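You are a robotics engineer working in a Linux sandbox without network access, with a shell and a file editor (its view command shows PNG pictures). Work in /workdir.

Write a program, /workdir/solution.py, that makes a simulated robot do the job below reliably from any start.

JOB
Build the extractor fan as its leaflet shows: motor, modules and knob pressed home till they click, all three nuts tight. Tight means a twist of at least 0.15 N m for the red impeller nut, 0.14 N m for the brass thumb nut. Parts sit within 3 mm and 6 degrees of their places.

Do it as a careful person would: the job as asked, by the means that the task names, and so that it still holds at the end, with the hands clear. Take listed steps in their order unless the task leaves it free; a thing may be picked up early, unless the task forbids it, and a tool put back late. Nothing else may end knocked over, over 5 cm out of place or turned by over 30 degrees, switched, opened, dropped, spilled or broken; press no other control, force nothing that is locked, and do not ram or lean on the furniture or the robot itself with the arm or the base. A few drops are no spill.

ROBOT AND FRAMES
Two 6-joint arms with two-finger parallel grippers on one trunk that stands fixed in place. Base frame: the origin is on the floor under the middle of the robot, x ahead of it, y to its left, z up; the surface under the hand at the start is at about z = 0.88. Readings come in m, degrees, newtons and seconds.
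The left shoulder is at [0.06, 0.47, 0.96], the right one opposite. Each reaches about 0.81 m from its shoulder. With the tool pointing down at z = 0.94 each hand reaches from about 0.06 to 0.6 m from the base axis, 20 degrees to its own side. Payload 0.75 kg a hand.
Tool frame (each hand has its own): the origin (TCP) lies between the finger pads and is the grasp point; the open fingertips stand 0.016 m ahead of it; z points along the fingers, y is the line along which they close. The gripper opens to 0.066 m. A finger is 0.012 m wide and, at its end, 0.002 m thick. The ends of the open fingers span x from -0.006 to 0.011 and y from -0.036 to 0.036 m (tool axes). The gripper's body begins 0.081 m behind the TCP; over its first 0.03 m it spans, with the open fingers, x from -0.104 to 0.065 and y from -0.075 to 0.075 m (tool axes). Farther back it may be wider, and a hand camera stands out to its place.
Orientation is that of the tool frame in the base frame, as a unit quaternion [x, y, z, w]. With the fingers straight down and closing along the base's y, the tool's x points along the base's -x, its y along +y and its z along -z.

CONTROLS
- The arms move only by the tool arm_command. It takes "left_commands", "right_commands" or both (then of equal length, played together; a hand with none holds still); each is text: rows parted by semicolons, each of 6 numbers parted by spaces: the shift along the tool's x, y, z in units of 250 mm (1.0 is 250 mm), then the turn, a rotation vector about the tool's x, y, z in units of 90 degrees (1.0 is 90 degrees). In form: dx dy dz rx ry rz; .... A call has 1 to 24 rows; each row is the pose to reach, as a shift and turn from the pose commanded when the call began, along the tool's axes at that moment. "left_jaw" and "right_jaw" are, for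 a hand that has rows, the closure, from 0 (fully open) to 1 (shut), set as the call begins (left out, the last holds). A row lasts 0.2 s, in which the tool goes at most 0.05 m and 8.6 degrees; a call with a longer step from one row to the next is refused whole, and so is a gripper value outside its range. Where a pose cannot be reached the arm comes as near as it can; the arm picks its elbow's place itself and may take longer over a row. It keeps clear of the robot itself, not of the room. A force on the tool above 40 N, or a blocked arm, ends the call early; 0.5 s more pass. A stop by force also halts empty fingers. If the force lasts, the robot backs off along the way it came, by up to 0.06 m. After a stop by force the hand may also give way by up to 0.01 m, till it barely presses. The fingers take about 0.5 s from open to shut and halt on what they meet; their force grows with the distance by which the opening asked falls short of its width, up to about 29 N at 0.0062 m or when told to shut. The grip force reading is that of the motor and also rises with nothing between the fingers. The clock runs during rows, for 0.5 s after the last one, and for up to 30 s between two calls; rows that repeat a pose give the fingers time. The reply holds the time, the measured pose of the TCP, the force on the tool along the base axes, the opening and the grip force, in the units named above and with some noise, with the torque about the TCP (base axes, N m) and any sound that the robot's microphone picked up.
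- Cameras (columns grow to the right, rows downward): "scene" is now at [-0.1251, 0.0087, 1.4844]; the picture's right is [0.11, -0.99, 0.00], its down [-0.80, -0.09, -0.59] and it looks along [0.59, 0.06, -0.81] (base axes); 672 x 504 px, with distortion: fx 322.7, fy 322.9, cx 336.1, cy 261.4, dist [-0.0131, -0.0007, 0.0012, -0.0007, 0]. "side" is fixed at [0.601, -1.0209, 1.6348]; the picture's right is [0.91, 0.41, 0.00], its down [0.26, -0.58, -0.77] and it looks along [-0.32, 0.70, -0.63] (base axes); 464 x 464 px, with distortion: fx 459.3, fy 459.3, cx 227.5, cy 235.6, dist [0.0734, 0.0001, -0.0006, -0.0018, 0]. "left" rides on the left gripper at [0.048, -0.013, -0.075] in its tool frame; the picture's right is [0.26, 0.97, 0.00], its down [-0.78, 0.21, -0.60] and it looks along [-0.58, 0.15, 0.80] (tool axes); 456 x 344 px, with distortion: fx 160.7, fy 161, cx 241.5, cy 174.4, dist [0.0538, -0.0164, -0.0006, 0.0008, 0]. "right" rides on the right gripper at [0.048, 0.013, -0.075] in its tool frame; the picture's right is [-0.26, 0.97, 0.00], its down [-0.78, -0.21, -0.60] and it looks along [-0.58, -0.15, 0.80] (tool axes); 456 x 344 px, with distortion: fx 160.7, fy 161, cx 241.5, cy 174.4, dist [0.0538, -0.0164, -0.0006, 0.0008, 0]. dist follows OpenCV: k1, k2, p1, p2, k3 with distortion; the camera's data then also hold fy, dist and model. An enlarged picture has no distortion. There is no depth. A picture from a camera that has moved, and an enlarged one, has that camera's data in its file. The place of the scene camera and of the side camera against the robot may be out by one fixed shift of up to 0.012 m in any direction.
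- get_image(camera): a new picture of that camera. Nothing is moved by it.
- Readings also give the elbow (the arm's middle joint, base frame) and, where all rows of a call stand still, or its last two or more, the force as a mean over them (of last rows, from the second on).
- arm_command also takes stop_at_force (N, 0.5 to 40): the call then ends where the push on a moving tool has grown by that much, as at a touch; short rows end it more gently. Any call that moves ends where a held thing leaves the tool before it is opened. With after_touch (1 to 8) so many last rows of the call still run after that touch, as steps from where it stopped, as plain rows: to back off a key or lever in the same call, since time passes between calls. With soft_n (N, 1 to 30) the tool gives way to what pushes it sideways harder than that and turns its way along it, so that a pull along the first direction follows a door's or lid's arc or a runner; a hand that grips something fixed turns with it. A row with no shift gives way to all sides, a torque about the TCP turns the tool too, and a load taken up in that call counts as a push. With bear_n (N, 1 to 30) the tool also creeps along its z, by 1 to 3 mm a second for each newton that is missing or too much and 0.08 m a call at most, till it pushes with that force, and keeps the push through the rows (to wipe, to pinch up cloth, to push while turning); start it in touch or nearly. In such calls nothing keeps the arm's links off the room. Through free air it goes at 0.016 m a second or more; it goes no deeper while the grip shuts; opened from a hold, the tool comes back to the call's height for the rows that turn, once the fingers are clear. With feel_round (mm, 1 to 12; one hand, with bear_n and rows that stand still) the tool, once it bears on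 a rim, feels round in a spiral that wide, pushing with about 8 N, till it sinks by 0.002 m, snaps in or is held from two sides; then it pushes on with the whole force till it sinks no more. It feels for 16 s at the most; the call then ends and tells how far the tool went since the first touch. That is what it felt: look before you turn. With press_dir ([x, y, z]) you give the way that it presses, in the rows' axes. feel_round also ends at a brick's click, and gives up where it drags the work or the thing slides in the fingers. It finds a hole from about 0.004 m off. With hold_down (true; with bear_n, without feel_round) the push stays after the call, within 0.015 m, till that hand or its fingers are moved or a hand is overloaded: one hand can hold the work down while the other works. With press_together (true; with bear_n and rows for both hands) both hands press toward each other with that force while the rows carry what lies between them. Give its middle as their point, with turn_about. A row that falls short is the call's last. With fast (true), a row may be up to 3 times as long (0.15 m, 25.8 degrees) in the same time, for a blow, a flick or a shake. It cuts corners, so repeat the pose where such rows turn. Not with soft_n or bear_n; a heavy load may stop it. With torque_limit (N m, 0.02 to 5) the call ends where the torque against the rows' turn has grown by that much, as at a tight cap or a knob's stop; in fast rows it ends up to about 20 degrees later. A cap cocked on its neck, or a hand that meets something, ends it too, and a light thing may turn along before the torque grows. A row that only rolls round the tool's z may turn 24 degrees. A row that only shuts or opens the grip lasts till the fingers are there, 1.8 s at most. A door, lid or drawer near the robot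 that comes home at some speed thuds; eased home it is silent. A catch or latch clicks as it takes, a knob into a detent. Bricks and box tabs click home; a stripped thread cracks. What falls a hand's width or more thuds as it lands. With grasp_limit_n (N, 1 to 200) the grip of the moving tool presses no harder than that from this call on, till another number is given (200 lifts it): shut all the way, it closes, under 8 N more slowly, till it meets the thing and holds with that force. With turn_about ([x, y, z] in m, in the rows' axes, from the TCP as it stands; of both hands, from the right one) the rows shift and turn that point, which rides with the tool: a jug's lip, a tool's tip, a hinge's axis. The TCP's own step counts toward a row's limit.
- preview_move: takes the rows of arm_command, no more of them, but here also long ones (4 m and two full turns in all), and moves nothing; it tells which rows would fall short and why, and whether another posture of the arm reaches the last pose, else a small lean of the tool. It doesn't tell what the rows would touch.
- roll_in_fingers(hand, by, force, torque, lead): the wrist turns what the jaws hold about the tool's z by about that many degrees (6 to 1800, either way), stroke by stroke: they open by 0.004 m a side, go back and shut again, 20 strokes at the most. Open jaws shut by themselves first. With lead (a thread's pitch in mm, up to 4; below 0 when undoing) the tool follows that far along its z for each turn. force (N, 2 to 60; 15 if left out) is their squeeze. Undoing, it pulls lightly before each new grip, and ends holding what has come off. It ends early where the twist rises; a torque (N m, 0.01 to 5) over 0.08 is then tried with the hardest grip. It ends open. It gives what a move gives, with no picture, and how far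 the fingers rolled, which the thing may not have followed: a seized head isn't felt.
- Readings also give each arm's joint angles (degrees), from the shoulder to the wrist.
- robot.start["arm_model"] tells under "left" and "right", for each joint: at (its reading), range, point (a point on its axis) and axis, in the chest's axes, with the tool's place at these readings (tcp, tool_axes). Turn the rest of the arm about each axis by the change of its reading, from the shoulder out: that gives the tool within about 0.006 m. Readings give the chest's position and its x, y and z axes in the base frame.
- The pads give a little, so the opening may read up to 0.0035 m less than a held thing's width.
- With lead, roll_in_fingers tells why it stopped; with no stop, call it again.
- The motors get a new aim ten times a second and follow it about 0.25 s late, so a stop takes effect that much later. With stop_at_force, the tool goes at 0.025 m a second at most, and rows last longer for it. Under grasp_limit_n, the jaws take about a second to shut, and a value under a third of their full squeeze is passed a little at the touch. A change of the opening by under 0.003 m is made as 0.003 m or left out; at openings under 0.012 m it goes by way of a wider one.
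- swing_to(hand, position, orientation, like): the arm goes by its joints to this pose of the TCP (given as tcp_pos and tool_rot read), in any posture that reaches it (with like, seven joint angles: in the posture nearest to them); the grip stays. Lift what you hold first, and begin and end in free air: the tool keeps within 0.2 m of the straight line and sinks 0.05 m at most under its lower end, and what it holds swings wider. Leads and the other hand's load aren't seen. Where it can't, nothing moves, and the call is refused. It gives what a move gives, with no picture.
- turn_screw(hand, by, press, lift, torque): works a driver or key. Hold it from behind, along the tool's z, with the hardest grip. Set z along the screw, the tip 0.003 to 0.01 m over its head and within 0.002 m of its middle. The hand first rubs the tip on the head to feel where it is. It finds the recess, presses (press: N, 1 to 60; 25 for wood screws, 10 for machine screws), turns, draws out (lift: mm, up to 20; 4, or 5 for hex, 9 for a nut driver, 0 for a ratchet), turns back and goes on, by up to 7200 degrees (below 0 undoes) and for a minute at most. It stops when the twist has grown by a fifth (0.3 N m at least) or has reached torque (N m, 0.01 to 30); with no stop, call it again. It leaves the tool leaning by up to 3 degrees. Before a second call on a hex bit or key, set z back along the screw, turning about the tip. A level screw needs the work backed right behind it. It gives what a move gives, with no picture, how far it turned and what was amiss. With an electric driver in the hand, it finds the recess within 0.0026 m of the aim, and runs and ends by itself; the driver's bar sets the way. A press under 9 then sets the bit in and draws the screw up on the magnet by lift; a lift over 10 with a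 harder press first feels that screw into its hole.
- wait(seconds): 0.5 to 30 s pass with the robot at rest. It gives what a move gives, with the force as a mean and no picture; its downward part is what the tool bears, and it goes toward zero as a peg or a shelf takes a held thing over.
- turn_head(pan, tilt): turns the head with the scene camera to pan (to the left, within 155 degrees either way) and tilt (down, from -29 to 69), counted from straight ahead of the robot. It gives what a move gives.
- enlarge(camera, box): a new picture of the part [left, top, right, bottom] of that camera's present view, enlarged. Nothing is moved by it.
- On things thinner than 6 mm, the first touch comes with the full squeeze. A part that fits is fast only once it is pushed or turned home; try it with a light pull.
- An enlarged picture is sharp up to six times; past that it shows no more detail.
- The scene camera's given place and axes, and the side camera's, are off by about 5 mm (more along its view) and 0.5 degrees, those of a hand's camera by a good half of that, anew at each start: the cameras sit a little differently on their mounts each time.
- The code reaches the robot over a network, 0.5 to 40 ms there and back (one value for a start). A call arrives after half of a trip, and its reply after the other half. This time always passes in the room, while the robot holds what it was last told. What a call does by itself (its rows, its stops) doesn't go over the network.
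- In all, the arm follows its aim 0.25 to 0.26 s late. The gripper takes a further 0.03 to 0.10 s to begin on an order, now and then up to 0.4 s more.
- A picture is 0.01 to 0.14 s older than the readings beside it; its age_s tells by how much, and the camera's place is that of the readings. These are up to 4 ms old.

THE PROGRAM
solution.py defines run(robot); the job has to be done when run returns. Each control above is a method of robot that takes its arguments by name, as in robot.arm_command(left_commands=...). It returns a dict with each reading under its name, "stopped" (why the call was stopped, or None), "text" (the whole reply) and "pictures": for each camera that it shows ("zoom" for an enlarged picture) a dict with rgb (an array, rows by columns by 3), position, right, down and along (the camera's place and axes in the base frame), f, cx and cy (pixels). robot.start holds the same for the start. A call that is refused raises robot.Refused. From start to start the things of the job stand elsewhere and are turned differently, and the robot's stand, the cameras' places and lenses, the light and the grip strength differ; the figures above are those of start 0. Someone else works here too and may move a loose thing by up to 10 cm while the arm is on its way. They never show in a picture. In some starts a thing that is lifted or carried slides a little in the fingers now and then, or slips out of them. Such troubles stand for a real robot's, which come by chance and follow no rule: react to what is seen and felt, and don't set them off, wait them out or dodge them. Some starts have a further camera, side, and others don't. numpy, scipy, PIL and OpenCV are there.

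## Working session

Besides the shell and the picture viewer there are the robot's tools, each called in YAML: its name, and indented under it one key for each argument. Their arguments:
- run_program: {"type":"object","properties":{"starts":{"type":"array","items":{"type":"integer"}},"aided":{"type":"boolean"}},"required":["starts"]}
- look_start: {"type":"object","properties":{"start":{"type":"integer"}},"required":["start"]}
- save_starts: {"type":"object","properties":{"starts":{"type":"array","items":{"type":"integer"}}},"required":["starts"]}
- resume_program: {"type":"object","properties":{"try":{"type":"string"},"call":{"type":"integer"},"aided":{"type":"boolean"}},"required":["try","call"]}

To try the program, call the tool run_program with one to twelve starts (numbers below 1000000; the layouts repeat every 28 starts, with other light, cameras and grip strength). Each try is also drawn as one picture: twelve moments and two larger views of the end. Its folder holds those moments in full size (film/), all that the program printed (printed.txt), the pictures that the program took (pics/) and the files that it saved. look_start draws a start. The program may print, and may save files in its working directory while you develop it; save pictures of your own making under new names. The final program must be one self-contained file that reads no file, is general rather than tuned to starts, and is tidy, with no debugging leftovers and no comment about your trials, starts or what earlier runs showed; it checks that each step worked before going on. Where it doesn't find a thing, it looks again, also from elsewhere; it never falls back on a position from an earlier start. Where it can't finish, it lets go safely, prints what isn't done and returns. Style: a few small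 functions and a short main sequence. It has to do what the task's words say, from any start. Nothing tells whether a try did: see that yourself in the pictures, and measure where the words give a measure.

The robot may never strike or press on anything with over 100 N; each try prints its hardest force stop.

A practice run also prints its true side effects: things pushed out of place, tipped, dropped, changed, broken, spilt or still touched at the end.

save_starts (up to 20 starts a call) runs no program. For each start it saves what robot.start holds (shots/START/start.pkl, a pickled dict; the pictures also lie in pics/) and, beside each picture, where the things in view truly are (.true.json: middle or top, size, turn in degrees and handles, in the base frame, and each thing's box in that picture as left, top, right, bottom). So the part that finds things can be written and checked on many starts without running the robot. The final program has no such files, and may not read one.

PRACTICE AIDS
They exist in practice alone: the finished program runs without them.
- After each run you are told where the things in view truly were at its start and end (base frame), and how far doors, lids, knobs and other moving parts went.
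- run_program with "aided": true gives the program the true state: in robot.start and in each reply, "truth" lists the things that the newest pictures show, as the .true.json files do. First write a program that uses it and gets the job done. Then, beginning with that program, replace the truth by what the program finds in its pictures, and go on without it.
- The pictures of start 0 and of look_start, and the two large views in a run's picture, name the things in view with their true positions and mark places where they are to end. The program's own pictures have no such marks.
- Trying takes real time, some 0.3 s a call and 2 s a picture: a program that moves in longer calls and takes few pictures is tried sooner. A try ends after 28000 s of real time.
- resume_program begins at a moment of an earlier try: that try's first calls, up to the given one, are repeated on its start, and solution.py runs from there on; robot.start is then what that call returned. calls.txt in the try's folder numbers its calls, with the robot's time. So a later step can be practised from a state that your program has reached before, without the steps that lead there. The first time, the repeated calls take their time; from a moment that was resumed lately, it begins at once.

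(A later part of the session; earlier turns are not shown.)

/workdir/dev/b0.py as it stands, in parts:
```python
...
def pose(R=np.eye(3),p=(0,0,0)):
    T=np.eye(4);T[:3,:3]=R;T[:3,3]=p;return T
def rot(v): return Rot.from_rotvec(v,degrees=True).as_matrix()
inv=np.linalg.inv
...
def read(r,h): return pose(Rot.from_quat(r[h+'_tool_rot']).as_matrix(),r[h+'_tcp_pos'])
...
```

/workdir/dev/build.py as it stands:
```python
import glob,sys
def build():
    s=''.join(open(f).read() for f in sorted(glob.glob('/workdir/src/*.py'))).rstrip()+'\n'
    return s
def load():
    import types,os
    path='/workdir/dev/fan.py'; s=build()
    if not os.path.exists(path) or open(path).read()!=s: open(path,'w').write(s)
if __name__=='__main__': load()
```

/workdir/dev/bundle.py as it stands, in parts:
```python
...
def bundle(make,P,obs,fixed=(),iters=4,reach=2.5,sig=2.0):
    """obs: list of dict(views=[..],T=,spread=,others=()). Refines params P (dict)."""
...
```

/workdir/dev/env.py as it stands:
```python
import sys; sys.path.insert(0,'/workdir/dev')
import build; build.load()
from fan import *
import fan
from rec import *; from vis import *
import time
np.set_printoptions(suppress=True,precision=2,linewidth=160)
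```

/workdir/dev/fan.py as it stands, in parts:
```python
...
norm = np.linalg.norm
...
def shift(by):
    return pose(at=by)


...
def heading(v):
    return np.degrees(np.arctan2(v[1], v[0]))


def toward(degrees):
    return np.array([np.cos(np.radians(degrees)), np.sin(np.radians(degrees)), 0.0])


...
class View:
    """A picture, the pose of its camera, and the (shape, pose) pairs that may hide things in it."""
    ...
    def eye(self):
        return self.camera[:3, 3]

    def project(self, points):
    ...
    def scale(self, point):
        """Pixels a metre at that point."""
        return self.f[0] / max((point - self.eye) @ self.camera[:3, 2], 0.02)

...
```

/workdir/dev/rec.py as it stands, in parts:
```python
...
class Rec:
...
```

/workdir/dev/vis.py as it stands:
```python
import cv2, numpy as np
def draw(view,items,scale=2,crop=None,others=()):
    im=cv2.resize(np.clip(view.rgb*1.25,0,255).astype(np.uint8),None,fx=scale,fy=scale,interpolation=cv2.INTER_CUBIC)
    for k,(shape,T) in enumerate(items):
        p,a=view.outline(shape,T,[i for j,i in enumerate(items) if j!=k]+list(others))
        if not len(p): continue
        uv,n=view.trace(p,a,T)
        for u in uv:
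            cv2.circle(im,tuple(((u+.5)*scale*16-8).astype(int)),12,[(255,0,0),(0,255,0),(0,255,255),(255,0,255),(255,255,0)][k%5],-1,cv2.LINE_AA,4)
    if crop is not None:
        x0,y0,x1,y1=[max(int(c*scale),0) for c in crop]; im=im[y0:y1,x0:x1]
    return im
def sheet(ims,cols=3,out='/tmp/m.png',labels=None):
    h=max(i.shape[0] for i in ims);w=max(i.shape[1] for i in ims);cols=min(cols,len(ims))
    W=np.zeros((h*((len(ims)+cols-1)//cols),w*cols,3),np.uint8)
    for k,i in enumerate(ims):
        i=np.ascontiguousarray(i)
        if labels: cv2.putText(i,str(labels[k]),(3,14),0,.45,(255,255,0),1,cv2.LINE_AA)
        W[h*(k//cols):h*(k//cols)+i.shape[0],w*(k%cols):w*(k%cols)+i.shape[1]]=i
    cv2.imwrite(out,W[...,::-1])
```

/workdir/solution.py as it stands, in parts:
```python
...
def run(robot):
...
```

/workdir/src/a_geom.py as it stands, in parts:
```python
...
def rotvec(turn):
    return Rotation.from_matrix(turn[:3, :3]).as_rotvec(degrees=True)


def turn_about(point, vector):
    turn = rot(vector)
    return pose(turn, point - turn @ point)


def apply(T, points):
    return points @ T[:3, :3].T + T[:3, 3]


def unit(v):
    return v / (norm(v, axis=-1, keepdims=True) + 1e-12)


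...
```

```bash
cd /workdir; cat > /tmp/b.py <<'E'
exec(open('/workdir/dev/env.py').read())
import pickle
obs=pickle.load(open('/tmp/obs.pkl','rb'))
H=pose(rot([0,0,-90]),[.332,.02,.889])
from b0 import read
def joints(M,q):
    T=np.eye(4);out=[]
    for j in(0,1,3,4,5,6):
        p=np.array(M['point'][j])+[0,0,.96];a=unit(np.array(M['axis'][j]));out.append((apply(T,p),T[:3,:3]@a))
        T=T@turn_about(p,a*(q[j]-M['at'][j]))
    return out,T@pose(np.array(M['tool_axes']).T,np.array(M['tcp'])+[0,0,.96])
def tau(J,Tr):
    E,W=J[2][0],J[4][0];S=J[1][0]
    masses=[((S+E)/2,.8,1),((E+W)/2,.7,3),(W+(Tr[:3,3]-W)*.45-Tr[:3,0]*.02,.8,5)]
    return np.array([sum(m*9.81*np.cross(c-p,-Z)@a for c,m,k in masses if k>=j) for j,(p,a) in enumerate(J)])
for run in('runs/007_start0','runs/007_start5'):
    d,log=load(run)
    for h in('right','left'):
        M=log[0][3]['arm_model'][h];A=[];b=[];info=[]
        for f,T,given in obs:
            if not f.startswith(run) or not f.endswith(h+'.png'): continue
            n=int(f.split('/')[-1][:3]);r=[x[3] for x in log[:n+1] if h+'_tcp_pos' in x[3]][-1]
            q=r[h+'_joint angles'];J,Tf=joints(M,q);Tr=read(r,h);true=H@inv(T)@given
            E=true@inv(given);c=given[:3,3];R=Tr[:3,:3]
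            Jq=np.array([np.r_[a,np.radians(np.cross(a,c-p))*1000] for p,a in J]).T
            F=np.array(r[h+'_wrist_force']);Mo=np.array(r[h+'_moment'])
            tq=np.array([a@(np.cross(Tr[:3,3]-p,F)+Mo) for p,a in J])
            Jm=np.zeros((6,6));Jm[:3,:3]=R;Jm[3:,3:]=R
            g=tau(J,Tr)
            A.append(np.hstack([Jq,Jm,Jq*g,Jq*tq,Jq*np.tanh(g/.05),np.eye(6)[:,3:]]));b.append(np.r_[rotvec(E),(true[:3,3]-c)*1000]);info.append((n,g,tq,Jq))
        W=np.r_[5,5,5,2,2,2]
        AA=np.vstack([a*W[:,None] for a in A]);bb=np.concatenate([x*W for x in b])
        for name,sg in(('off',[0,0,0,0]),('grav',[1,0,0,0]),('fric',[0,1,0,0]),('sign',[0,0,1,0]),('shift',[0,0,0,1]),('all',[1,1,1,1])):
            sd=np.r_[[1,1,1,2,2,3],[.3]*3,[3]*3,np.array([0,.3,.3,2,2,2])*sg[0],np.array([.3,.3,.3,2,2,2])*sg[1],np.array([0,0,0,.5,.5,.5])*sg[2],[1*sg[3]]*3]
            B=AA*sd;x=sd*np.linalg.solve(B.T@B+np.eye(len(sd)),B.T@bb);e=(bb-AA@x).reshape(-1,6)/W
            print(run[-1],h,name,'rms',e.std(0),'off',x[:6],'mount',x[6:12],x[12:][sd[12:]>0] if name!='all' else '')
E
python3 /tmp/b.py
```

```text
0 right off rms [0.41 0.84 0.21 2.45 1.99 0.54] off [-0.36  0.3   0.23  0.77  0.12  2.85] mount [-0.06  0.13 -0.48  0.23  3.07  0.83] []
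0 right grav rms [0.44 0.83 0.21 2.36 1.98 0.47] off [-0.36  0.41  0.59  0.71  0.05  2.92] mount [-0.    0.06 -0.49  0.08  2.9   0.62] [-0.01 -0.1   3.05 -0.35 -0.96]
0 right fric rms [0.43 0.85 0.18 2.36 1.98 0.59] off [-0.36  0.26  0.24  0.78  0.07  2.65] mount [-0.04  0.09 -0.38  0.2   3.12  0.86] [ 0.09  0.04 -0.02  0.14  0.03 -2.45]
0 right sign rms [0.4  0.84 0.22 2.3  1.97 0.52] off [-0.36  0.3   0.2   0.73  0.09  2.97] mount [ 0.03  0.02 -0.5  -0.06  2.85  1.07] [ 0.51 -0.02 -1.09]
0 right shift rms [0.4  0.83 0.21 2.46 1.9  0.6 ] off [-0.45  0.76 -0.28  0.77  0.19  2.79] mount [-0.05  0.13 -0.5   0.09  3.07 -0.61] [-1.5  -1.   -0.18]
0 right all rms [0.46 0.76 0.19 2.14 1.81 0.51] off [-0.33  2.52 -0.97  0.73 -0.2   2.54] mount [ 0.05  0.05 -0.14 -0.11  2.85 -4.04] 
0 left off rms [0.5  0.34 0.26 0.79 0.55 1.14] off [-0.63 -0.19 -0.18  1.11  0.22  0.33] mount [-0.01 -0.45 -1.04 -1.18  0.07  0.09] []
0 left grav rms [0.47 0.36 0.24 0.73 0.52 1.  ] off [-0.65 -0.11  0.81  0.95  0.21  0.33] mount [ 0.28 -0.61 -1.01 -1.66 -0.59  0.23] [-0.01 -0.32 -0.43  4.66 -0.36]
0 left fric rms [0.51 0.34 0.25 0.77 0.55 1.09] off [-0.63 -0.2  -0.12  1.11  0.13  0.36] mount [ 0.03 -0.41 -1.02 -1.08  0.03 -0.19] [ 0.01 -0.02  0.   -0.21 -0.02 -0.51]
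0 left sign rms [0.49 0.33 0.24 0.72 0.51 1.04] off [-0.67 -0.15 -0.31  0.99  0.35  0.4 ] mount [ 0.34 -0.74 -0.97 -1.99 -0.71  0.56] [ 0.09  0.6  -0.4 ]
0 left shift rms [0.49 0.34 0.25 0.79 0.54 1.11] off [-0.8   0.03 -0.32  1.09  0.13  0.22] mount [ 0.01 -0.47 -0.98 -1.19  0.19  0.2 ] [-1.73  0.24  1.27]
0 left all rms [0.48 0.34 0.22 0.64 0.51 0.86] off [-0.79  0.41  0.59  0.92  0.24  0.28] mount [ 0.44 -0.73 -0.96 -1.91 -0.7   0.35] 
5 right off rms [0.45 0.73 0.28 1.67 1.56 1.06] off [-0.8   0.27 -0.18  1.27  0.97 -2.34] mount [ 0.47 -0.04 -0.26  0.21 -0.14 -0.22] []
5 right grav rms [0.47 0.69 0.29 1.64 1.54 1.1 ] off [-0.8   0.4   0.5   1.3   0.96 -2.38] mount [ 0.43  0.03 -0.27  0.29 -0.04 -0.23] [-0.02 -0.2  -2.5   0.4  -0.07]
5 right fric rms [0.43 0.72 0.28 1.41 1.63 1.02] off [-0.77  0.27 -0.14  1.25  0.95 -2.85] mount [ 0.5  -0.01  0.21  0.29  0.02 -0.37] [ 0.25 -0.01  0.02  0.8  -0.03 -1.69]
5 right sign rms [0.45 0.68 0.31 1.67 1.53 1.1 ] off [-0.8   0.27 -0.14  1.29  1.   -2.45] mount [ 0.4   0.06 -0.27  0.49  0.02 -0.44] [-0.43  0.    0.  ]
5 right shift rms [0.42 0.62 0.26 1.56 1.63 1.07] off [-0.11  0.31 -0.19  1.18  0.94 -1.86] mount [ 0.37 -0.02 -0.1   0.19 -0.29 -0.44] [ 5.19 -3.06  0.13]
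5 right all rms [0.39 0.57 0.29 1.29 1.57 1.14] off [-0.28  1.42  0.08  1.21  0.84 -2.46] mount [ 0.39  0.16  0.18  0.53 -0.11 -2.33] 
5 left off rms [0.53 0.31 0.36 0.87 1.22 1.95] off [ 0.51  1.15 -0.39 -1.96  0.17  0.84] mount [-0.25 -0.44 -0.31 -0.01 -0.47 -2.01] []
5 left grav rms [0.5  0.31 0.34 0.99 1.31 1.74] off [ 0.55  1.91 -1.11 -2.08  0.36  0.89] mount [-0.19 -0.52 -0.28 -0.3  -0.29 -0.48] [-0.1   0.1   0.91  1.85  0.05]
5 left fric rms [0.47 0.27 0.39 1.12 1.14 1.55] off [ 0.54  1.09 -0.41 -2.14  0.08  0.96] mount [-0.27 -0.21 -0.26 -0.16 -0.11 -1.41] [ 0.1   0.12 -0.05  0.66  0.06 -0.19]
5 left sign rms [0.51 0.34 0.34 1.03 1.21 1.81] off [ 0.51  1.13 -0.47 -2.08  0.18  0.87] mount [-0.25 -0.63 -0.29 -0.53 -0.5  -1.29] [0.27 0.25 0.01]
5 left shift rms [0.52 0.3  0.37 0.83 1.23 1.79] off [ 0.47  0.53  0.44 -2.04  0.03  0.59] mount [-0.16 -0.44 -0.52  0.23 -0.1  -1.9 ] [ 1.1  -3.01 -0.9 ]
5 left all rms [0.4  0.27 0.36 1.06 1.16 1.33] off [ 0.44  1.02 -1.51 -2.33  0.03  0.66] mount [-0.15 -0.34 -0.45 -0.49  0.21 -0.11] 
```

```bash
cd /workdir; sed -i 's/\[.3\]\*3,\[3\]\*3/[3]*3,[3]*3/' /tmp/b.py; cat >> /tmp/b.py <<'E'
            if name=='off' and h=='right' and run[-1]=='0':
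                for i,ee,bb_ in zip(info,e,b): print('   ',i[0],ee,bb_,i[3][:3,5])
E
python3 /tmp/b.py | cut -c1-200
```

```text
0 right off rms [0.41 0.84 0.21 2.49 1.93 0.55] off [-0.36  0.31  0.22  0.76  0.12  3.05] mount [-0.06  0.13 -0.69  0.24  2.91  0.85] []
    0 [-0.52  0.08  0.03  0.75  3.18  1.14] [-0.69  1.13 -2.45  2.72  8.78 -2.57] [-0.01 -0.01 -1.  ]
    3 [ 0.2   0.46 -0.01  1.35  0.77  0.63] [-0.11  1.51 -2.44 -1.47  3.6  -3.34] [ 0.  0. -1.]
    7 [ 0.41  0.17 -0.02 -0.21  2.3   0.3 ] [ 0.06  1.15 -2.55 -3.3   2.64 -3.81] [ 0. -0. -1.]
    9 [ 0.35  0.24 -0.01 -1.64 -4.49 -0.96] [ 0.17  1.34 -2.53 -3.86 -2.52 -5.66] [ 0.  0. -1.]
    12 [ 0.14 -0.16  0.09 -3.25  0.66 -0.18] [ 0.02  0.85 -2.55  0.32  5.01 -4.39] [-0.01 -0.02 -1.  ]
    14 [ 0.02 -0.14  0.01 -1.87  3.75 -0.67] [-0.11  0.68 -2.62  4.33  4.1  -5.  ] [-0.01 -0.02 -1.  ]
    18 [ 0.38  0.62 -0.34 -0.6  -1.21 -0.63] [ 0.    0.93 -2.73  6.15 -4.8  -5.77] [-0.11 -0.22 -0.97]
    20 [ 0.41  0.66 -0.4  -0.47 -1.62 -0.56] [ 0.04  0.97 -2.78  6.25 -5.27 -5.7 ] [-0.11 -0.22 -0.97]
    22 [ 0.18 -0.01 -0.01 -0.57 -1.68 -0.26] [-0.22  0.27 -2.36  5.81 -5.25 -5.31] [-0.12 -0.23 -0.97]
    24 [-0.72 -1.72  0.29 -1.45 -1.35  0.47] [-0.35  0.15 -2.27  5.43 -5.06 -5.48] [ 0.19  0.42 -0.89]
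    26 [-1.   -2.34 -0.01 -2.95 -1.09  0.89] [-0.36  0.12 -2.22  5.45 -5.18 -5.21] [ 0.3   0.68 -0.67]
    29 [ 0.28  0.1  -0.09 -4.88  0.69 -0.15] [ 0.66  2.   -2.79  7.15 -4.95 -6.05] [ 0.2   0.45 -0.87]
    31 [ 0.51  1.22  0.21  0.1   0.35 -0.27] [ 0.89  3.09 -2.5  10.57 -4.74 -5.91] [ 0.2   0.44 -0.88]
    33 [ 0.15  0.51 -0.23  1.64 -0.08  0.  ] [ 0.51  2.37 -2.95  8.66 -4.3  -5.48] [ 0.2   0.43 -0.88]
    53 [ 0.09  0.43 -0.38  3.89 -0.87  0.07] [ 0.47  2.38 -2.97  8.74 -4.21 -5.55] [ 0.2   0.46 -0.87]
    56 [ 0.06  0.41 -0.39  3.9  -1.1   0.02] [ 0.44  2.35 -2.98  8.75 -4.4  -5.57] [ 0.2   0.46 -0.87]
    58 [ 0.08  0.52 -0.37  4.28 -0.85 -0.04] [ 0.45  2.46 -2.97  9.11 -4.17 -5.64] [ 0.2   0.46 -0.87]
0 right grav rms [0.44 0.83 0.21 2.4  1.91 0.47] off [-0.36  0.41  0.6   0.7   0.06  3.12] mount [-0.    0.06 -0.71  0.08  2.74  0.65] [-0.01 -0.11  3.05 -0.34 -0.99]
0 right fric rms [0.43 0.85 0.18 2.4  1.93 0.59] off [-0.36  0.26  0.23  0.77  0.08  2.84] mount [-0.04  0.1  -0.57  0.21  2.98  0.88] [ 0.08  0.04 -0.02  0.16  0.03 -2.5 ]
0 right sign rms [0.4  0.84 0.22 2.35 1.91 0.53] off [-0.36  0.3   0.19  0.72  0.1   3.18] mount [ 0.03  0.02 -0.73 -0.04  2.67  1.08] [ 0.51 -0.03 -1.13]
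0 right shift rms [0.4  0.83 0.21 2.51 1.83 0.59] off [-0.46  0.76 -0.28  0.77  0.19  2.99] mount [-0.05  0.14 -0.73  0.11  2.9  -0.58] [-1.6  -0.95 -0.15]
0 right all rms [0.46 0.76 0.19 2.16 1.79 0.51] off [-0.34  2.51 -0.95  0.73 -0.19  2.62] mount [ 0.06  0.05 -0.22 -0.1   2.79 -4.  ] 
0 left off rms [0.51 0.34 0.26 0.81 0.47 1.12] off [-0.62 -0.19 -0.18  1.08  0.24  0.12] mount [-0.02 -0.49 -1.29 -1.22 -0.07  0.12] []
0 left grav rms [0.47 0.36 0.24 0.74 0.45 0.98] off [-0.64 -0.1   0.79  0.91  0.22  0.14] mount [ 0.3  -0.68 -1.25 -1.76 -0.76  0.38] [-0.01 -0.32 -0.32  5.02 -0.31]
0 left fric rms [0.51 0.34 0.25 0.78 0.49 1.07] off [-0.63 -0.2  -0.1   1.09  0.14  0.08] mount [ 0.02 -0.44 -1.32 -1.16 -0.13 -0.2 ] [ 0.01 -0.03  0.01 -0.18 -0.01 -0.38]
0 left sign rms [0.5  0.34 0.25 0.73 0.44 1.02] off [-0.66 -0.16 -0.32  0.94  0.36  0.21] mount [ 0.39 -0.83 -1.19 -2.14 -0.93  0.68] [ 0.11  0.67 -0.35]
0 left shift rms [0.5  0.34 0.25 0.81 0.47 1.1 ] off [-0.75  0.02 -0.3   1.06  0.14  0.05] mount [-0.01 -0.5  -1.23 -1.2   0.05  0.25] [-1.42  0.32  1.28]
0 left all rms [0.48 0.35 0.22 0.64 0.47 0.82] off [-0.75  0.37  0.57  0.86  0.25  0.04] mount [ 0.53 -0.86 -1.26 -2.15 -1.04  0.59] 
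5 right off rms [0.45 0.74 0.28 1.67 1.56 1.06] off [-0.8   0.27 -0.18  1.26  0.97 -2.23] mount [ 0.49 -0.04 -0.38  0.22 -0.23 -0.2 ] []
5 right grav rms [0.47 0.69 0.29 1.64 1.54 1.1 ] off [-0.8   0.4   0.5   1.29  0.96 -2.27] mount [ 0.45  0.03 -0.39  0.29 -0.13 -0.21] [-0.02 -0.2  -2.47  0.41 -0.1 ]
5 right fric rms [0.43 0.73 0.28 1.4  1.64 1.02] off [-0.77  0.27 -0.14  1.25  0.94 -2.97] mount [ 0.52 -0.01  0.34  0.29  0.11 -0.38] [ 0.26 -0.01  0.02  0.8  -0.03 -1.68]
5 right sign rms [0.45 0.68 0.31 1.67 1.53 1.1 ] off [-0.8   0.27 -0.15  1.29  1.   -2.33] mount [ 0.41  0.06 -0.39  0.49 -0.07 -0.42] [-0.43 -0.   -0.02]
5 right shift rms [0.42 0.62 0.25 1.56 1.63 1.07] off [-0.12  0.31 -0.19  1.18  0.94 -1.82] mount [ 0.38 -0.02 -0.15  0.19 -0.32 -0.43] [ 5.13 -3.03  0.14]
5 right all rms [0.39 0.58 0.29 1.28 1.57 1.13] off [-0.28  1.46  0.05  1.21  0.83 -2.58] mount [ 0.4   0.16  0.3   0.53 -0.04 -2.43] 
5 left off rms [0.54 0.32 0.36 0.86 1.22 1.93] off [ 0.51  1.15 -0.36 -1.93  0.15  0.77] mount [-0.28 -0.47 -0.39 -0.07 -0.46 -2.13] []
5 left grav rms [0.5  0.33 0.34 0.99 1.31 1.72] off [ 0.55  1.9  -1.1  -2.05  0.35  0.83] mount [-0.21 -0.57 -0.35 -0.37 -0.29 -0.55] [-0.1   0.1   0.96  1.95  0.07]
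5 left fric rms [0.47 0.27 0.39 1.1  1.14 1.54] off [ 0.55  1.08 -0.37 -2.12  0.04  0.9 ] mount [-0.3  -0.23 -0.34 -0.2  -0.1  -1.54] [ 0.1   0.12 -0.05  0.67  0.06 -0.15]
5 left sign rms [0.52 0.36 0.34 1.03 1.21 1.79] off [ 0.51  1.14 -0.45 -2.04  0.17  0.8 ] mount [-0.27 -0.69 -0.36 -0.61 -0.5  -1.37] [0.29 0.26 0.03]
5 left shift rms [0.53 0.31 0.37 0.81 1.23 1.78] off [ 0.48  0.51  0.52 -2.01 -0.02  0.48] mount [-0.18 -0.48 -0.66  0.16 -0.08 -2.06] [ 1.27 -3.06 -0.86]
5 left all rms [0.41 0.28 0.36 1.04 1.16 1.32] off [ 0.46  0.96 -1.47 -2.3  -0.04  0.55] mount [-0.17 -0.38 -0.59 -0.57  0.22 -0.26] 
```

```bash
cd /workdir; head -20 runs/007_start0/calls.txt | tr '\n' ';'; python3 -c "
import sys;sys.path.insert(0,'dev');from rec import *
d,l=load('runs/007_start0')
for x in l[:22]: print(x[0],x[1],x[3].get('clock'),x[3].get('taken'),{k:v['position'] for k,v in x[3]['pictures'].items()},round(x[4],1))
print(l[3][3]['text'])
"; grep -h -o '"position": [^]]*]' runs/007_start0/pics/0[012]*right.json
```

```text
1 2.1 s arm_command;2 4.5 s arm_command;3 4.5 s get_image;4 4.5 s enlarge;5 5.4 s arm_command;6 5.4 s get_image;7 7.4 s arm_command;8 7.4 s get_image;9 10.5 s arm_command;10 10.6 s get_image;11 12.5 s arm_command;12 12.5 s get_image;13 15.6 s arm_command;14 16.3 s arm_command;15 16.3 s get_image;16 17.0 s arm_command;17 17.0 s get_image;18 18.2 s arm_command;19 18.2 s get_image;20 18.9 s arm_command;0 start 0.0 None {'scene': array([-0.1251,  0.0087,  1.4844]), 'right': array([ 0.2347, -0.0537,  1.1754]), 'left': array([0.2432, 0.1883, 1.1774]), 'side': array([ 0.601 , -1.0209,  1.6348])} 0.0
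1 arm_command 2.1 None {} 2.6
2 arm_command 4.5 None {} 5.4
3 get_image None  {'right': array([ 0.2765, -0.0519,  1.1384])} 6.2
4 enlarge None None {'zoom': array([ 0.2765, -0.0519,  1.1384])} 6.8
5 arm_command 5.4 None {} 7.9
6 get_image None  {'right': array([ 0.286 , -0.0344,  1.0929])} 9.1
7 arm_command 7.4 None {} 12.3
8 get_image None  {'right': array([ 0.323 , -0.0469,  1.0858])} 13.1
9 arm_command 10.5 None {} 17.6
10 get_image None  {'right': array([0.2718, 0.0014, 1.0861])} 18.8
11 arm_command 12.5 None {} 21.7
12 get_image None  {'right': array([0.2773, 0.023 , 1.0711])} 22.4
13 arm_command 15.6 None {} 27.1
14 arm_command 16.3 None {} 28.7
15 get_image None  {'right': array([0.3456, 0.0266, 1.0712])} 29.8
16 arm_command 17.0 None {} 30.8
17 get_image None  {'right': array([0.3469, 0.026 , 1.0714])} 31.6
18 arm_command 18.2 None {} 33.2
19 get_image None  {'right': array([0.3464, 0.0194, 1.0747])} 34.1
20 arm_command 18.9 None {} 35.2
21 get_image None  {'right': array([0.3464, 0.0193, 1.0744])} 35.9
taken
"position": [0.2347, -0.0537, 1.1754]
"position": [0.2765, -0.0519, 1.1384]
"position": [0.286, -0.0344, 1.0929]
"position": [0.323, -0.0469, 1.0858]
"position": [0.2718, 0.0014, 1.0861]
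"position": [0.2773, 0.023, 1.0711]
"position": [0.3456, 0.0266, 1.0712]
"position": [0.3469, 0.026, 1.0714]
"position": [0.3464, 0.0194, 1.0747]
"position": [0.3464, 0.0193, 1.0744]
"position": [0.3467, 0.02, 1.0732]
"position": [0.3355, 0.0003, 1.1064]
```

```bash
cd /workdir; cat >> dev/rec.py <<'E'
def shots(run):
    """[(call, file, last readings, reply)] of all pictures a run took."""
    d,log=load(run)
    files=sorted((f for f in glob.glob(d+'/pics/*.png') if int(os.path.basename(f).split('_')[0])>0),key=lambda f:int(os.path.basename(f).split('_')[0]))
    calls=[];last=None
    for n,name,kw,r,t in log:
        if 'clock' in r: last=r
        if n>0 and r.get('pictures'): calls.append((n,last,r,kw))
    files=files[len(files)-len(calls):]
    return [(n,f,last,r,kw) for (n,last,r,kw),f in zip(calls,files)]
E
python3 - <<'E'
s=open('/tmp/b.py').read()
s=s.replace("n=int(f.split('/')[-1][:3]);r=[x[3] for x in log[:n+1] if h+'_tcp_pos' in x[3]][-1]","n=int(f.split('/')[-1][:3]);r=([x[2] for x in shots(run) if x[1]==f]+[log[0][3]])[0]").replace("[3]*3,[3]*3","[.3]*3,[3]*3")
s=s[:s.index("            if name=='off' and")]
open('/tmp/b.py','w').write(s)
E
python3 /tmp/b.py | cut -c1-200
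```

```text
0 right off rms [0.2  0.25 0.07 0.95 0.82 0.45] off [-0.45  0.28  0.08  1.08  0.25  2.44] mount [-0.08 -0.01  0.   -0.62  4.17  1.95] []
0 right grav rms [0.2  0.26 0.07 0.96 0.81 0.46] off [-0.45  0.32  0.01  1.09  0.24  2.43] mount [-0.09  0.01  0.   -0.54  4.17  1.81] [-0.01  0.03 -0.38 -0.16  0.03]
0 right fric rms [0.21 0.25 0.07 0.94 0.83 0.44] off [-0.45  0.28  0.05  1.08  0.26  2.44] mount [-0.08 -0.01  0.   -0.61  4.16  2.  ] [ 0.01  0.01 -0.01 -0.11  0.    0.02]
0 right sign rms [0.2  0.25 0.07 0.97 0.82 0.45] off [-0.45  0.28  0.1   1.08  0.25  2.43] mount [-0.09  0.01  0.   -0.56  4.18  1.86] [-0.05 -0.03  0.03]
0 right shift rms [0.21 0.21 0.09 0.84 0.79 0.46] off [-0.19  0.6  -0.23  1.05  0.25  2.67] mount [-0.11  0.    0.01 -0.7   4.06  0.99] [ 1.33 -2.07  0.22]
0 right all rms [0.19 0.21 0.07 0.78 0.63 0.41] off [-0.21  1.76 -0.82  1.04  0.12  2.64] mount [-0.11  0.09  0.   -0.47  3.98 -1.05] 
0 left off rms [0.21 0.14 0.14 0.78 0.44 0.5 ] off [-0.61 -0.2  -0.03  1.25  0.28  1.53] mount [ 0.03 -0.46 -0.03 -0.71  1.27 -0.34] []
0 left grav rms [0.19 0.15 0.14 0.77 0.45 0.5 ] off [-0.62 -0.15  0.12  1.27  0.41  1.53] mount [ 0.01 -0.54 -0.03 -0.88  1.3   0.3 ] [-0.01 -0.08  0.55  0.4  -0.19]
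0 left fric rms [0.18 0.14 0.1  0.78 0.43 0.51] off [-0.62 -0.2   0.03  1.24  0.22  1.54] mount [ 0.03 -0.47 -0.03 -0.72  1.22 -0.69] [ 0.02  0.02 -0.01  0.07  0.02  0.99]
0 left sign rms [0.21 0.15 0.14 0.77 0.44 0.5 ] off [-0.61 -0.2  -0.05  1.24  0.3   1.54] mount [ 0.04 -0.51 -0.03 -0.82  1.24 -0.2 ] [ 0.05  0.04 -0.17]
0 left shift rms [0.2  0.14 0.13 0.71 0.43 0.43] off [-0.45  0.11 -0.59  1.26  0.49  1.7 ] mount [ 0.03 -0.45 -0.03 -0.67  1.35 -0.38] [ 0.52  1.92 -0.32]
0 left all rms [0.17 0.14 0.09 0.65 0.4  0.44] off [-0.49  0.39 -0.64  1.28  0.5   1.68] mount [ 0.01 -0.44 -0.03 -0.63  1.37 -0.73] 
5 right off rms [0.3  0.44 0.12 1.43 1.41 1.02] off [-0.81  0.23 -0.11  1.25  0.96 -2.66] mount [ 0.34 -0.06 -0.03  0.59  0.04 -0.06] []
5 right grav rms [0.3  0.43 0.12 1.44 1.4  0.96] off [-0.81  0.57 -0.3   1.25  0.9  -2.67] mount [ 0.34 -0.02 -0.03  0.79  0.02 -0.43] [-0.05  0.07 -0.7  -0.22 -0.07]
5 right fric rms [0.32 0.45 0.12 1.45 1.42 0.87] off [-0.81  0.25 -0.15  1.25  0.96 -2.67] mount [ 0.34 -0.07 -0.03  0.62  0.04 -0.08] [-0.02  0.03 -0.02 -0.05  0.02 -0.31]
5 right sign rms [0.3  0.42 0.12 1.46 1.43 1.01] off [-0.8   0.23 -0.13  1.26  0.96 -2.67] mount [ 0.33 -0.07 -0.03  0.56  0.06  0.02] [-0.06  0.05 -0.09]
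5 right shift rms [0.3  0.4  0.11 1.4  1.45 0.98] off [-0.51  0.03  0.2   1.22  0.85 -2.39] mount [ 0.31 -0.06 -0.02  0.69 -0.05  0.92] [ 2.59 -0.74  0.76]
5 right all rms [0.32 0.4  0.11 1.39 1.36 0.9 ] off [-0.53  1.19 -0.53  1.21  0.75 -2.44] mount [ 0.32  0.04 -0.03  0.89 -0.1  -1.17] 
5 left off rms [0.16 0.13 0.06 0.45 0.53 0.35] off [ 0.83  0.91 -0.69 -2.6   0.51  1.48] mount [-0.16  0.2  -0.02 -1.53  0.67  2.12] []
5 left grav rms [0.16 0.13 0.06 0.45 0.5  0.26] off [ 0.84  1.15 -0.86 -2.59  0.51  1.49] mount [-0.16  0.21 -0.02 -1.53  0.76  2.18] [-0.03  0.04 -0.13  0.15  0.09]
5 left fric rms [0.14 0.14 0.06 0.43 0.53 0.3 ] off [ 0.83  0.92 -0.7  -2.59  0.51  1.49] mount [-0.17  0.21 -0.02 -1.52  0.73  2.12] [-0.01  0.02 -0.01  0.16  0.01  0.06]
5 left sign rms [0.16 0.13 0.06 0.45 0.51 0.35] off [ 0.83  0.91 -0.67 -2.61  0.48  1.49] mount [-0.15  0.1  -0.02 -1.78  0.67  2.15] [0.08 0.11 0.13]
5 left shift rms [0.15 0.13 0.06 0.43 0.46 0.27] off [ 0.8   0.65 -0.31 -2.6   0.44  1.46] mount [-0.14  0.18 -0.02 -1.42  0.76  2.57] [ 0.43 -1.26  0.15]
5 left all rms [0.15 0.13 0.05 0.42 0.45 0.24] off [ 0.8   0.8  -0.56 -2.62  0.45  1.46] mount [-0.13  0.1  -0.02 -1.59  0.8   2.69] 
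```

```bash
cd /workdir
cat > src/e_kin.py <<'E'
# ---------------------------------------------------------------- arm kinematics

TOOL_AXES = np.array([[0.0, 0, 1], [0, 1, 0], [-1, 0, 0]])
DOWN = np.diag([-1.0, 1, -1])
SPRINGS = np.array([1.0, 1.0, 1.0, 1.0, 1.0, 1.0])


class Chain:
    """The six joints of an arm: waist, shoulder, elbow, forearm roll, wrist pitch and wrist roll."""

    LOW = np.array([-170, -80, 32, -120, 14, -168])
    HIGH = np.array([170, 62, 160, 120, 122, 168])

    def __init__(self, model, chest):
        points = np.array(model["point"]) + chest
        self.shoulder = points[1]
        self.upper = norm(points[3] - points[1])
        self.fore = norm(points[5] - points[3])
        self.hand = norm(np.array(model["tcp"]) + chest - points[5])
        self.crook = 90 - np.degrees(np.arcsin((points[3] - points[1])[2] / self.upper)) - model["at"][1]

    def frames(self, q):
        """A point on each joint's axis, the axes, and the pose of the tool."""
        links = (0 * X, self.upper * rot(self.crook * Y) @ Z, self.fore * X, 0 * X, self.hand * X, 0 * X)
        turn, at, points, axes = np.eye(3), self.shoulder, [], []
        for axis, value, link in zip((Z, Y, Y, X, Y, X), q - [0, 0, 90, 0, 0, 0], links):
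            points.append(at)
            axes.append(turn @ axis)
            turn = turn @ rot(axis * value)
            at = at + turn @ link
        return np.array(points), np.array(axes), pose(turn @ TOOL_AXES, at)

    def tool(self, q):
        return self.frames(q)[2]

    def jacobian(self, q, point=None):
        """Degrees of turn and metres of travel at the point, for a degree of each joint."""
        points, axes, T = self.frames(q)
        point = T[:3, 3] if point is None else point
        return np.hstack([axes, np.radians(np.cross(axes, point - points))]).T

    def joints(self, T):
        """The joint angles for one pose or a stack of poses; out of reach, the arm is stretched."""
        w = T[..., :3, 3] - self.hand * T[..., :3, 2] - self.shoulder
        waist, span = np.arctan2(w[..., 1], w[..., 0]), norm(w, axis=-1)
        rise = np.arcsin(w[..., 2] / span)
        a, b = self.upper, self.fore
        upper = rise + np.arccos(np.clip((a * a + span ** 2 - b * b) / (2 * a * span), -1, 1))
        fore = rise - np.arccos(np.clip((b * b + span ** 2 - a * a) / (2 * b * span), -1, 1))
        c, s, cf, sf = np.cos(waist), np.sin(waist), np.cos(fore), np.sin(fore)
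        back = np.stack([c * cf, s * cf, sf, -s, c, 0 * c, -c * sf, -s * sf, cf], -1).reshape(*c.shape, 3, 3)
        m = back @ T[..., :3, :3] @ TOOL_AXES.T
        q = np.degrees(np.stack([
            waist, np.pi / 2 - upper, upper - fore, np.arctan2(m[..., 1, 0], -m[..., 2, 0]),
            np.arccos(m[..., 0, 0].clip(-1, 1)), np.arctan2(m[..., 0, 1], m[..., 0, 2])], -1))
        return q + np.array([0, -1, 1, 0, 0, 0]) * self.crook

    def margin(self, T):
        """Degrees by which the joints stay inside their useful range."""
        q = self.joints(T)
        return np.minimum(q - self.LOW, self.HIGH - q).min(-1)


E
cat > dev/b1.py <<'E'
from fan import *
def read(r,h): return pose(Rotation.from_quat(r[h+'_tool_rot']).as_matrix(),r[h+'_tcp_pos'])
def tool(yaw,tilt=0,az=None):
    az=yaw if az is None else az
    return rot(-tilt*toward(az+90))@rot([0,0,yaw])@DOWN
class Arm1:
    def __init__(s,robot,h):
        s.robot=robot;s.h=h;s.r=robot.start;s.C=read(s.r,h);s.k=Chain(robot.start['arm_model'][h],np.array(robot.start['chest position']));s.log=[]
    @property
    def M(s): return read(s.r,s.h)
    def rows(s,Ts,jaw=None,**kw):
        rows=[]
        for T in Ts:
            D=inv(s.C)@T
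            rows.append(' '.join('%.6f'%v for v in [*(D[:3,3]/.25),*(rotvec(D)/90)]))
        kw[s.h+'_commands']=';'.join(rows)
        if jaw is not None: kw[s.h+'_jaw']=jaw
        s.r=s.robot.arm_command(**kw); s.C=Ts[-1]
        s.log.append((s.C,{k:v for k,v in s.r.items() if k not in('pictures','truth')}))
        if s.r['stopped'] or any('reach' in k for k in s.r): print('!',s.r['stopped'],[v for k,v in s.r.items() if 'reach' in k]);s.C=s.M
        return s.r
    def move(s,T,jaw=None,step=.035,hold=0,**kw):
        q0,q1=s.k.joints(s.C),s.k.joints(T);n=1
        while True:
            Ts=[s.k.tool(q0+(q1-q0)*k/n) for k in range(n+1)]
            if all(norm(a[:3,3]-b[:3,3])<step and norm(rotvec(a@inv(b)))<8 for a,b in zip(Ts,Ts[1:])): break
            n+=1
        Ts=Ts[1:]+[Ts[-1]]*hold
        for i in range(0,len(Ts),24): s.rows(Ts[i:i+24],jaw,**kw)
        return s.r
    def az(s,p): return heading(np.array(p)-s.k.shoulder)
    def zoom(s,p,size):
        v=s.view;u=v.project(np.array(p));h=size*v.scale(np.array(p))
        b=np.clip([u[0]-h,u[1]-h*.75,u[0]+h,u[1]+h*.75],0,[456,344,456,344])
        return s.robot.enlarge(camera=s.h,box=[int(x) for x in b])
E
cat > solution.py <<'E'
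exec(open('/workdir/dev/env.py').read())
from b1 import *
import pickle
def run(robot):
    robot=Rec(robot)
    L,R=Arm1(robot,'left'),Arm1(robot,'right')
    tr={t['name']:t for t in robot.start['truth']}
    rng=np.random.default_rng(0)
    L.move(pose(tool(-20),[0.25,0.45,1.15]))
    H=np.array(tr['fan housing']['centre'])
    for A,sg in((R,-1),(L,1)):
        # fingers
        p=H+[0,.04*sg,.085];A.move(pose(tool(A.az(p),10),p))
        for j in(0,.33,.66,1):
            A.move(A.C,jaw=j,hold=2);robot.enlarge(camera=A.h,box=[130,90,370,270]);robot.get_image(camera=A.h)
        A.move(A.C,jaw=0)
        if sg<0:
            p=np.array([.28,-.1,1.06])
            for y in(0,90,45):
                A.move(pose(tool(y,0),p));robot.enlarge(camera='scene',box=[340,60,520,270])
            A.move(pose(tool(90,60,0),p));robot.enlarge(camera='scene',box=[320,80,540,330])
            A.move(pose(tool(0,60,0),p));robot.enlarge(camera='scene',box=[320,80,540,330])
        for name in (['grey duct ring','black impeller','fan motor','red impeller nut','brass thumb nut','blue timer knob'] if sg<0 else ['blue timer module','green humidity module','fan cover','yellow capacitor']):
            t=tr[name];c=np.array(t['centre']);top=t['foot_top_z'][1];big=max(t['size'])
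            for dy,tilt in((0,15),(-60,5)):
                az=A.az(c);p=np.array([c[0],c[1],max(top+.045+.3*big*(big>.1),.96 if sg<0 else .99)])-.02*toward(az)
                if 'capac' in name: p[2]=1.01;tilt=25
                A.move(pose(tool(az+dy,tilt,az),p))
                A.view=View(robot.get_image(camera=A.h)['pictures'][A.h]);A.zoom(c,big*.8+.012)
            A.move(shift([0,0,1.04-A.C[2,3]])@A.C)
        # small steps
        for p,tilt in(([.3,.3*sg,1.02],0),([.36,.08*sg,1.03],10)):
            T=pose(tool(A.az(p),tilt),p);A.move(T);q=A.k.joints(T)
            for d in[.5,1,1.5,2,3,2.5,2,1.5,1,.5,0,-1]:
                A.move(A.k.tool(q+d*np.array([1,-1,1,1,1,1])))
        if sg<0: A.move(pose(tool(20),[0.25,-0.38,1.15]))
    pickle.dump((L.log,R.log),open('arm.pkl','wb'))
E
python3 - <<'E'
exec(open('/workdir/dev/env.py').read())
from b1 import *
import pickle
st=pickle.load(open('shots/0/start.pkl','rb'))
for h in('left','right'):
    k=Chain(st['arm_model'][h],np.array(st['chest position']));q=k.joints(read(st,h));print(q,st[h+'_joint angles'],k.upper,k.fore,k.hand,k.crook,np.abs(k.tool(q)-read(st,h)).max())
E
```

```text
[-49.2    0.04  82.11   0.03  98.59 -49.2 ] [49.1, 0.0, 0.0, 82.1, 0.0, 98.7, 49.1] 0.30586763477033657 0.30002601553865293 0.19981826743318537 11.220849573686774 3.926980268742497e-16
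[ 61.05  24.    48.47  -0.03 108.29  61.04] [61.1, 24.1, 0.0, 48.3, 0.0, 108.4, 61.0] 0.30589478583329927 0.2999684816776589 0.19971802622697832 11.229314611818527 4.440892098500626e-16
```

run_program:
  starts: [0,5]
  aided: true

```text
start 0: the program ran to its end; ended at 134 s after 162 calls; force stops 0; side effects: none; picture: runs/008_start0/film.png
truly, at the start (base frame, m): fan housing middle [0.332, 0.02, 0.934], turned -90.0 degrees; grey duct ring middle [0.377, -0.155, 0.913], turned -90.0 degrees; black impeller middle [0.384, -0.284, 0.903], turned -90.0 degrees; fan cover middle [0.388, 0.356, 0.922], turned -144.0 degrees; fan motor middle [0.27, -0.125, 0.92], turned -90.0 degrees; red impeller nut middle [0.227, -0.271, 0.897], turned 6.0 degrees; blue timer module middle [0.387, 0.155, 0.931], turned -90.0 degrees; green humidity module middle [0.223, 0.236, 0.898], turned 152.0 degrees; yellow capacitor middle [0.425, 0.004, 0.899], turned 10.0 degrees; brass thumb nut middle [0.268, -0.197, 0.895], turned -107.0 degrees; brass thumb nut middle [0.224, -0.036, 0.895], turned 62.0 degrees; blue timer knob middle [0.303, -0.245, 0.896], turned -35.0 degrees; fan parts board middle [0.332, 0.01, 0.884], turned -90.0 degrees; tooth mug middle [0.494, 0.165, 0.928], turned 0.0 degrees; toothbrush middle [0.471, -0.035, 0.888], turned -92.0 degrees; toothbrush middle [0.504, -0.025, 0.888], turned -88.0 degrees
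truly, at the end (base frame, m): fan housing middle [0.332, 0.02, 0.934], turned -90.0 degrees; grey duct ring middle [0.377, -0.155, 0.913], turned -90.0 degrees; black impeller middle [0.384, -0.284, 0.903], turned -90.0 degrees; fan cover middle [0.388, 0.356, 0.922], turned -144.0 degrees; fan motor middle [0.27, -0.125, 0.92], turned -90.0 degrees; red impeller nut middle [0.227, -0.271, 0.897], turned 6.0 degrees; blue timer module middle [0.387, 0.155, 0.931], turned -90.0 degrees; green humidity module middle [0.223, 0.236, 0.898], turned 152.0 degrees; yellow capacitor middle [0.425, 0.004, 0.899], turned 10.0 degrees; brass thumb nut middle [0.268, -0.197, 0.895], turned -107.0 degrees; brass thumb nut middle [0.224, -0.036, 0.895], turned 62.0 degrees; blue timer knob middle [0.303, -0.245, 0.896], turned -35.0 degrees; fan parts board middle [0.332, 0.01, 0.884], turned -90.0 degrees; tooth mug middle [0.494, 0.165, 0.928], turned 0.0 degrees; toothbrush middle [0.471, -0.035, 0.888], turned -92.0 degrees; toothbrush middle [0.504, -0.025, 0.888], turned -88.0 degrees
truly, parts that move: ultraviolet steriliser start button slides from 0 (shut) to 3 (open) mm: -0 at the start, -0 to -0 on the way, -0 at the end; ultrasonic cleaner start button slides from 0 (shut) to 3 (open) mm: -0 at the start, -0 to -0 on the way, -0 at the end; ultrasonic cleaner lid turns from 0 (shut) to 98 (open) degrees: -0 at the start, -0 to -0 on the way, -0 at the end; electric toothbrush button slides from 0 (shut) to 3 (open) mm: -0 at the start, -0 to -0 on the way, -0 at the end; sensor soap dispenser power button slides from 0 (shut) to 3 (open) mm: -0 at the start, -0 to -0 on the way, -0 at the end

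start 5: the program ran to its end; ended at 138 s after 162 calls; force stops 0; side effects: none; picture: runs/008_start5/film.png
truly, at the start (base frame, m): fan housing middle [0.332, 0.02, 0.934], turned -90.0 degrees; grey duct ring middle [0.377, -0.155, 0.913], turned -90.0 degrees; black impeller middle [0.384, -0.284, 0.903], turned -90.0 degrees; fan cover middle [0.342, 0.351, 0.922], turned 31.0 degrees; fan motor middle [0.255, -0.277, 0.911], turned -84.0 degrees; red impeller nut middle [0.269, -0.118, 0.897], turned -54.0 degrees; blue timer module middle [0.387, 0.155, 0.931], turned -90.0 degrees; green humidity module middle [0.464, 0.106, 0.894], turned -65.0 degrees; yellow capacitor middle [0.243, -0.006, 0.899], turned 99.0 degrees; brass thumb nut middle [0.229, -0.211, 0.895], turned -125.0 degrees; brass thumb nut middle [0.457, -0.246, 0.886], turned -9.0 degrees; blue timer knob middle [0.226, -0.337, 0.896], turned 170.0 degrees; fan parts board middle [0.332, 0.01, 0.884], turned -90.0 degrees; toothbrush middle [0.471, -0.035, 0.888], turned -92.0 degrees; toothbrush middle [0.504, -0.025, 0.888], turned -88.0 degrees; tooth mug middle [0.494, 0.165, 0.928], turned 0.0 degrees
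truly, at the end (base frame, m): fan housing middle [0.332, 0.02, 0.934], turned -90.0 degrees; grey duct ring middle [0.377, -0.155, 0.913], turned -90.0 degrees; black impeller middle [0.384, -0.284, 0.903], turned -90.0 degrees; fan cover middle [0.342, 0.351, 0.922], turned 31.0 degrees; fan motor middle [0.255, -0.277, 0.911], turned -84.0 degrees; red impeller nut middle [0.269, -0.118, 0.897], turned -54.0 degrees; blue timer module middle [0.387, 0.155, 0.931], turned -90.0 degrees; green humidity module middle [0.464, 0.106, 0.894], turned -65.0 degrees; yellow capacitor middle [0.243, -0.006, 0.899], turned 99.0 degrees; brass thumb nut middle [0.229, -0.211, 0.895], turned -125.0 degrees; brass thumb nut middle [0.457, -0.246, 0.886], turned -9.0 degrees; blue timer knob middle [0.226, -0.337, 0.896], turned 170.0 degrees; fan parts board middle [0.332, 0.01, 0.884], turned -90.0 degrees; tooth mug middle [0.499, 0.163, 0.928], turned 3.0 degrees; toothbrush middle [0.471, -0.035, 0.888], turned -92.0 degrees; toothbrush middle [0.504, -0.025, 0.888], turned -88.0 degrees
truly, parts that move: ultraviolet steriliser start button slides from 0 (shut) to 3 (open) mm: -0 at the start, -0 to -0 on the way, -0 at the end; ultrasonic cleaner start button slides from 0 (shut) to 3 (open) mm: -0 at the start, -0 to -0 on the way, -0 at the end; ultrasonic cleaner lid turns from 0 (shut) to 98 (open) degrees: -0 at the start, -0 to -0 on the way, -0 at the end; electric toothbrush button slides from 0 (shut) to 3 (open) mm: -0 at the start, -0 to -0 on the way, -0 at the end; sensor soap dispenser power button slides from 0 (shut) to 3 (open) mm: -0 at the start, -0 to -0 on the way, -0 at the end
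```

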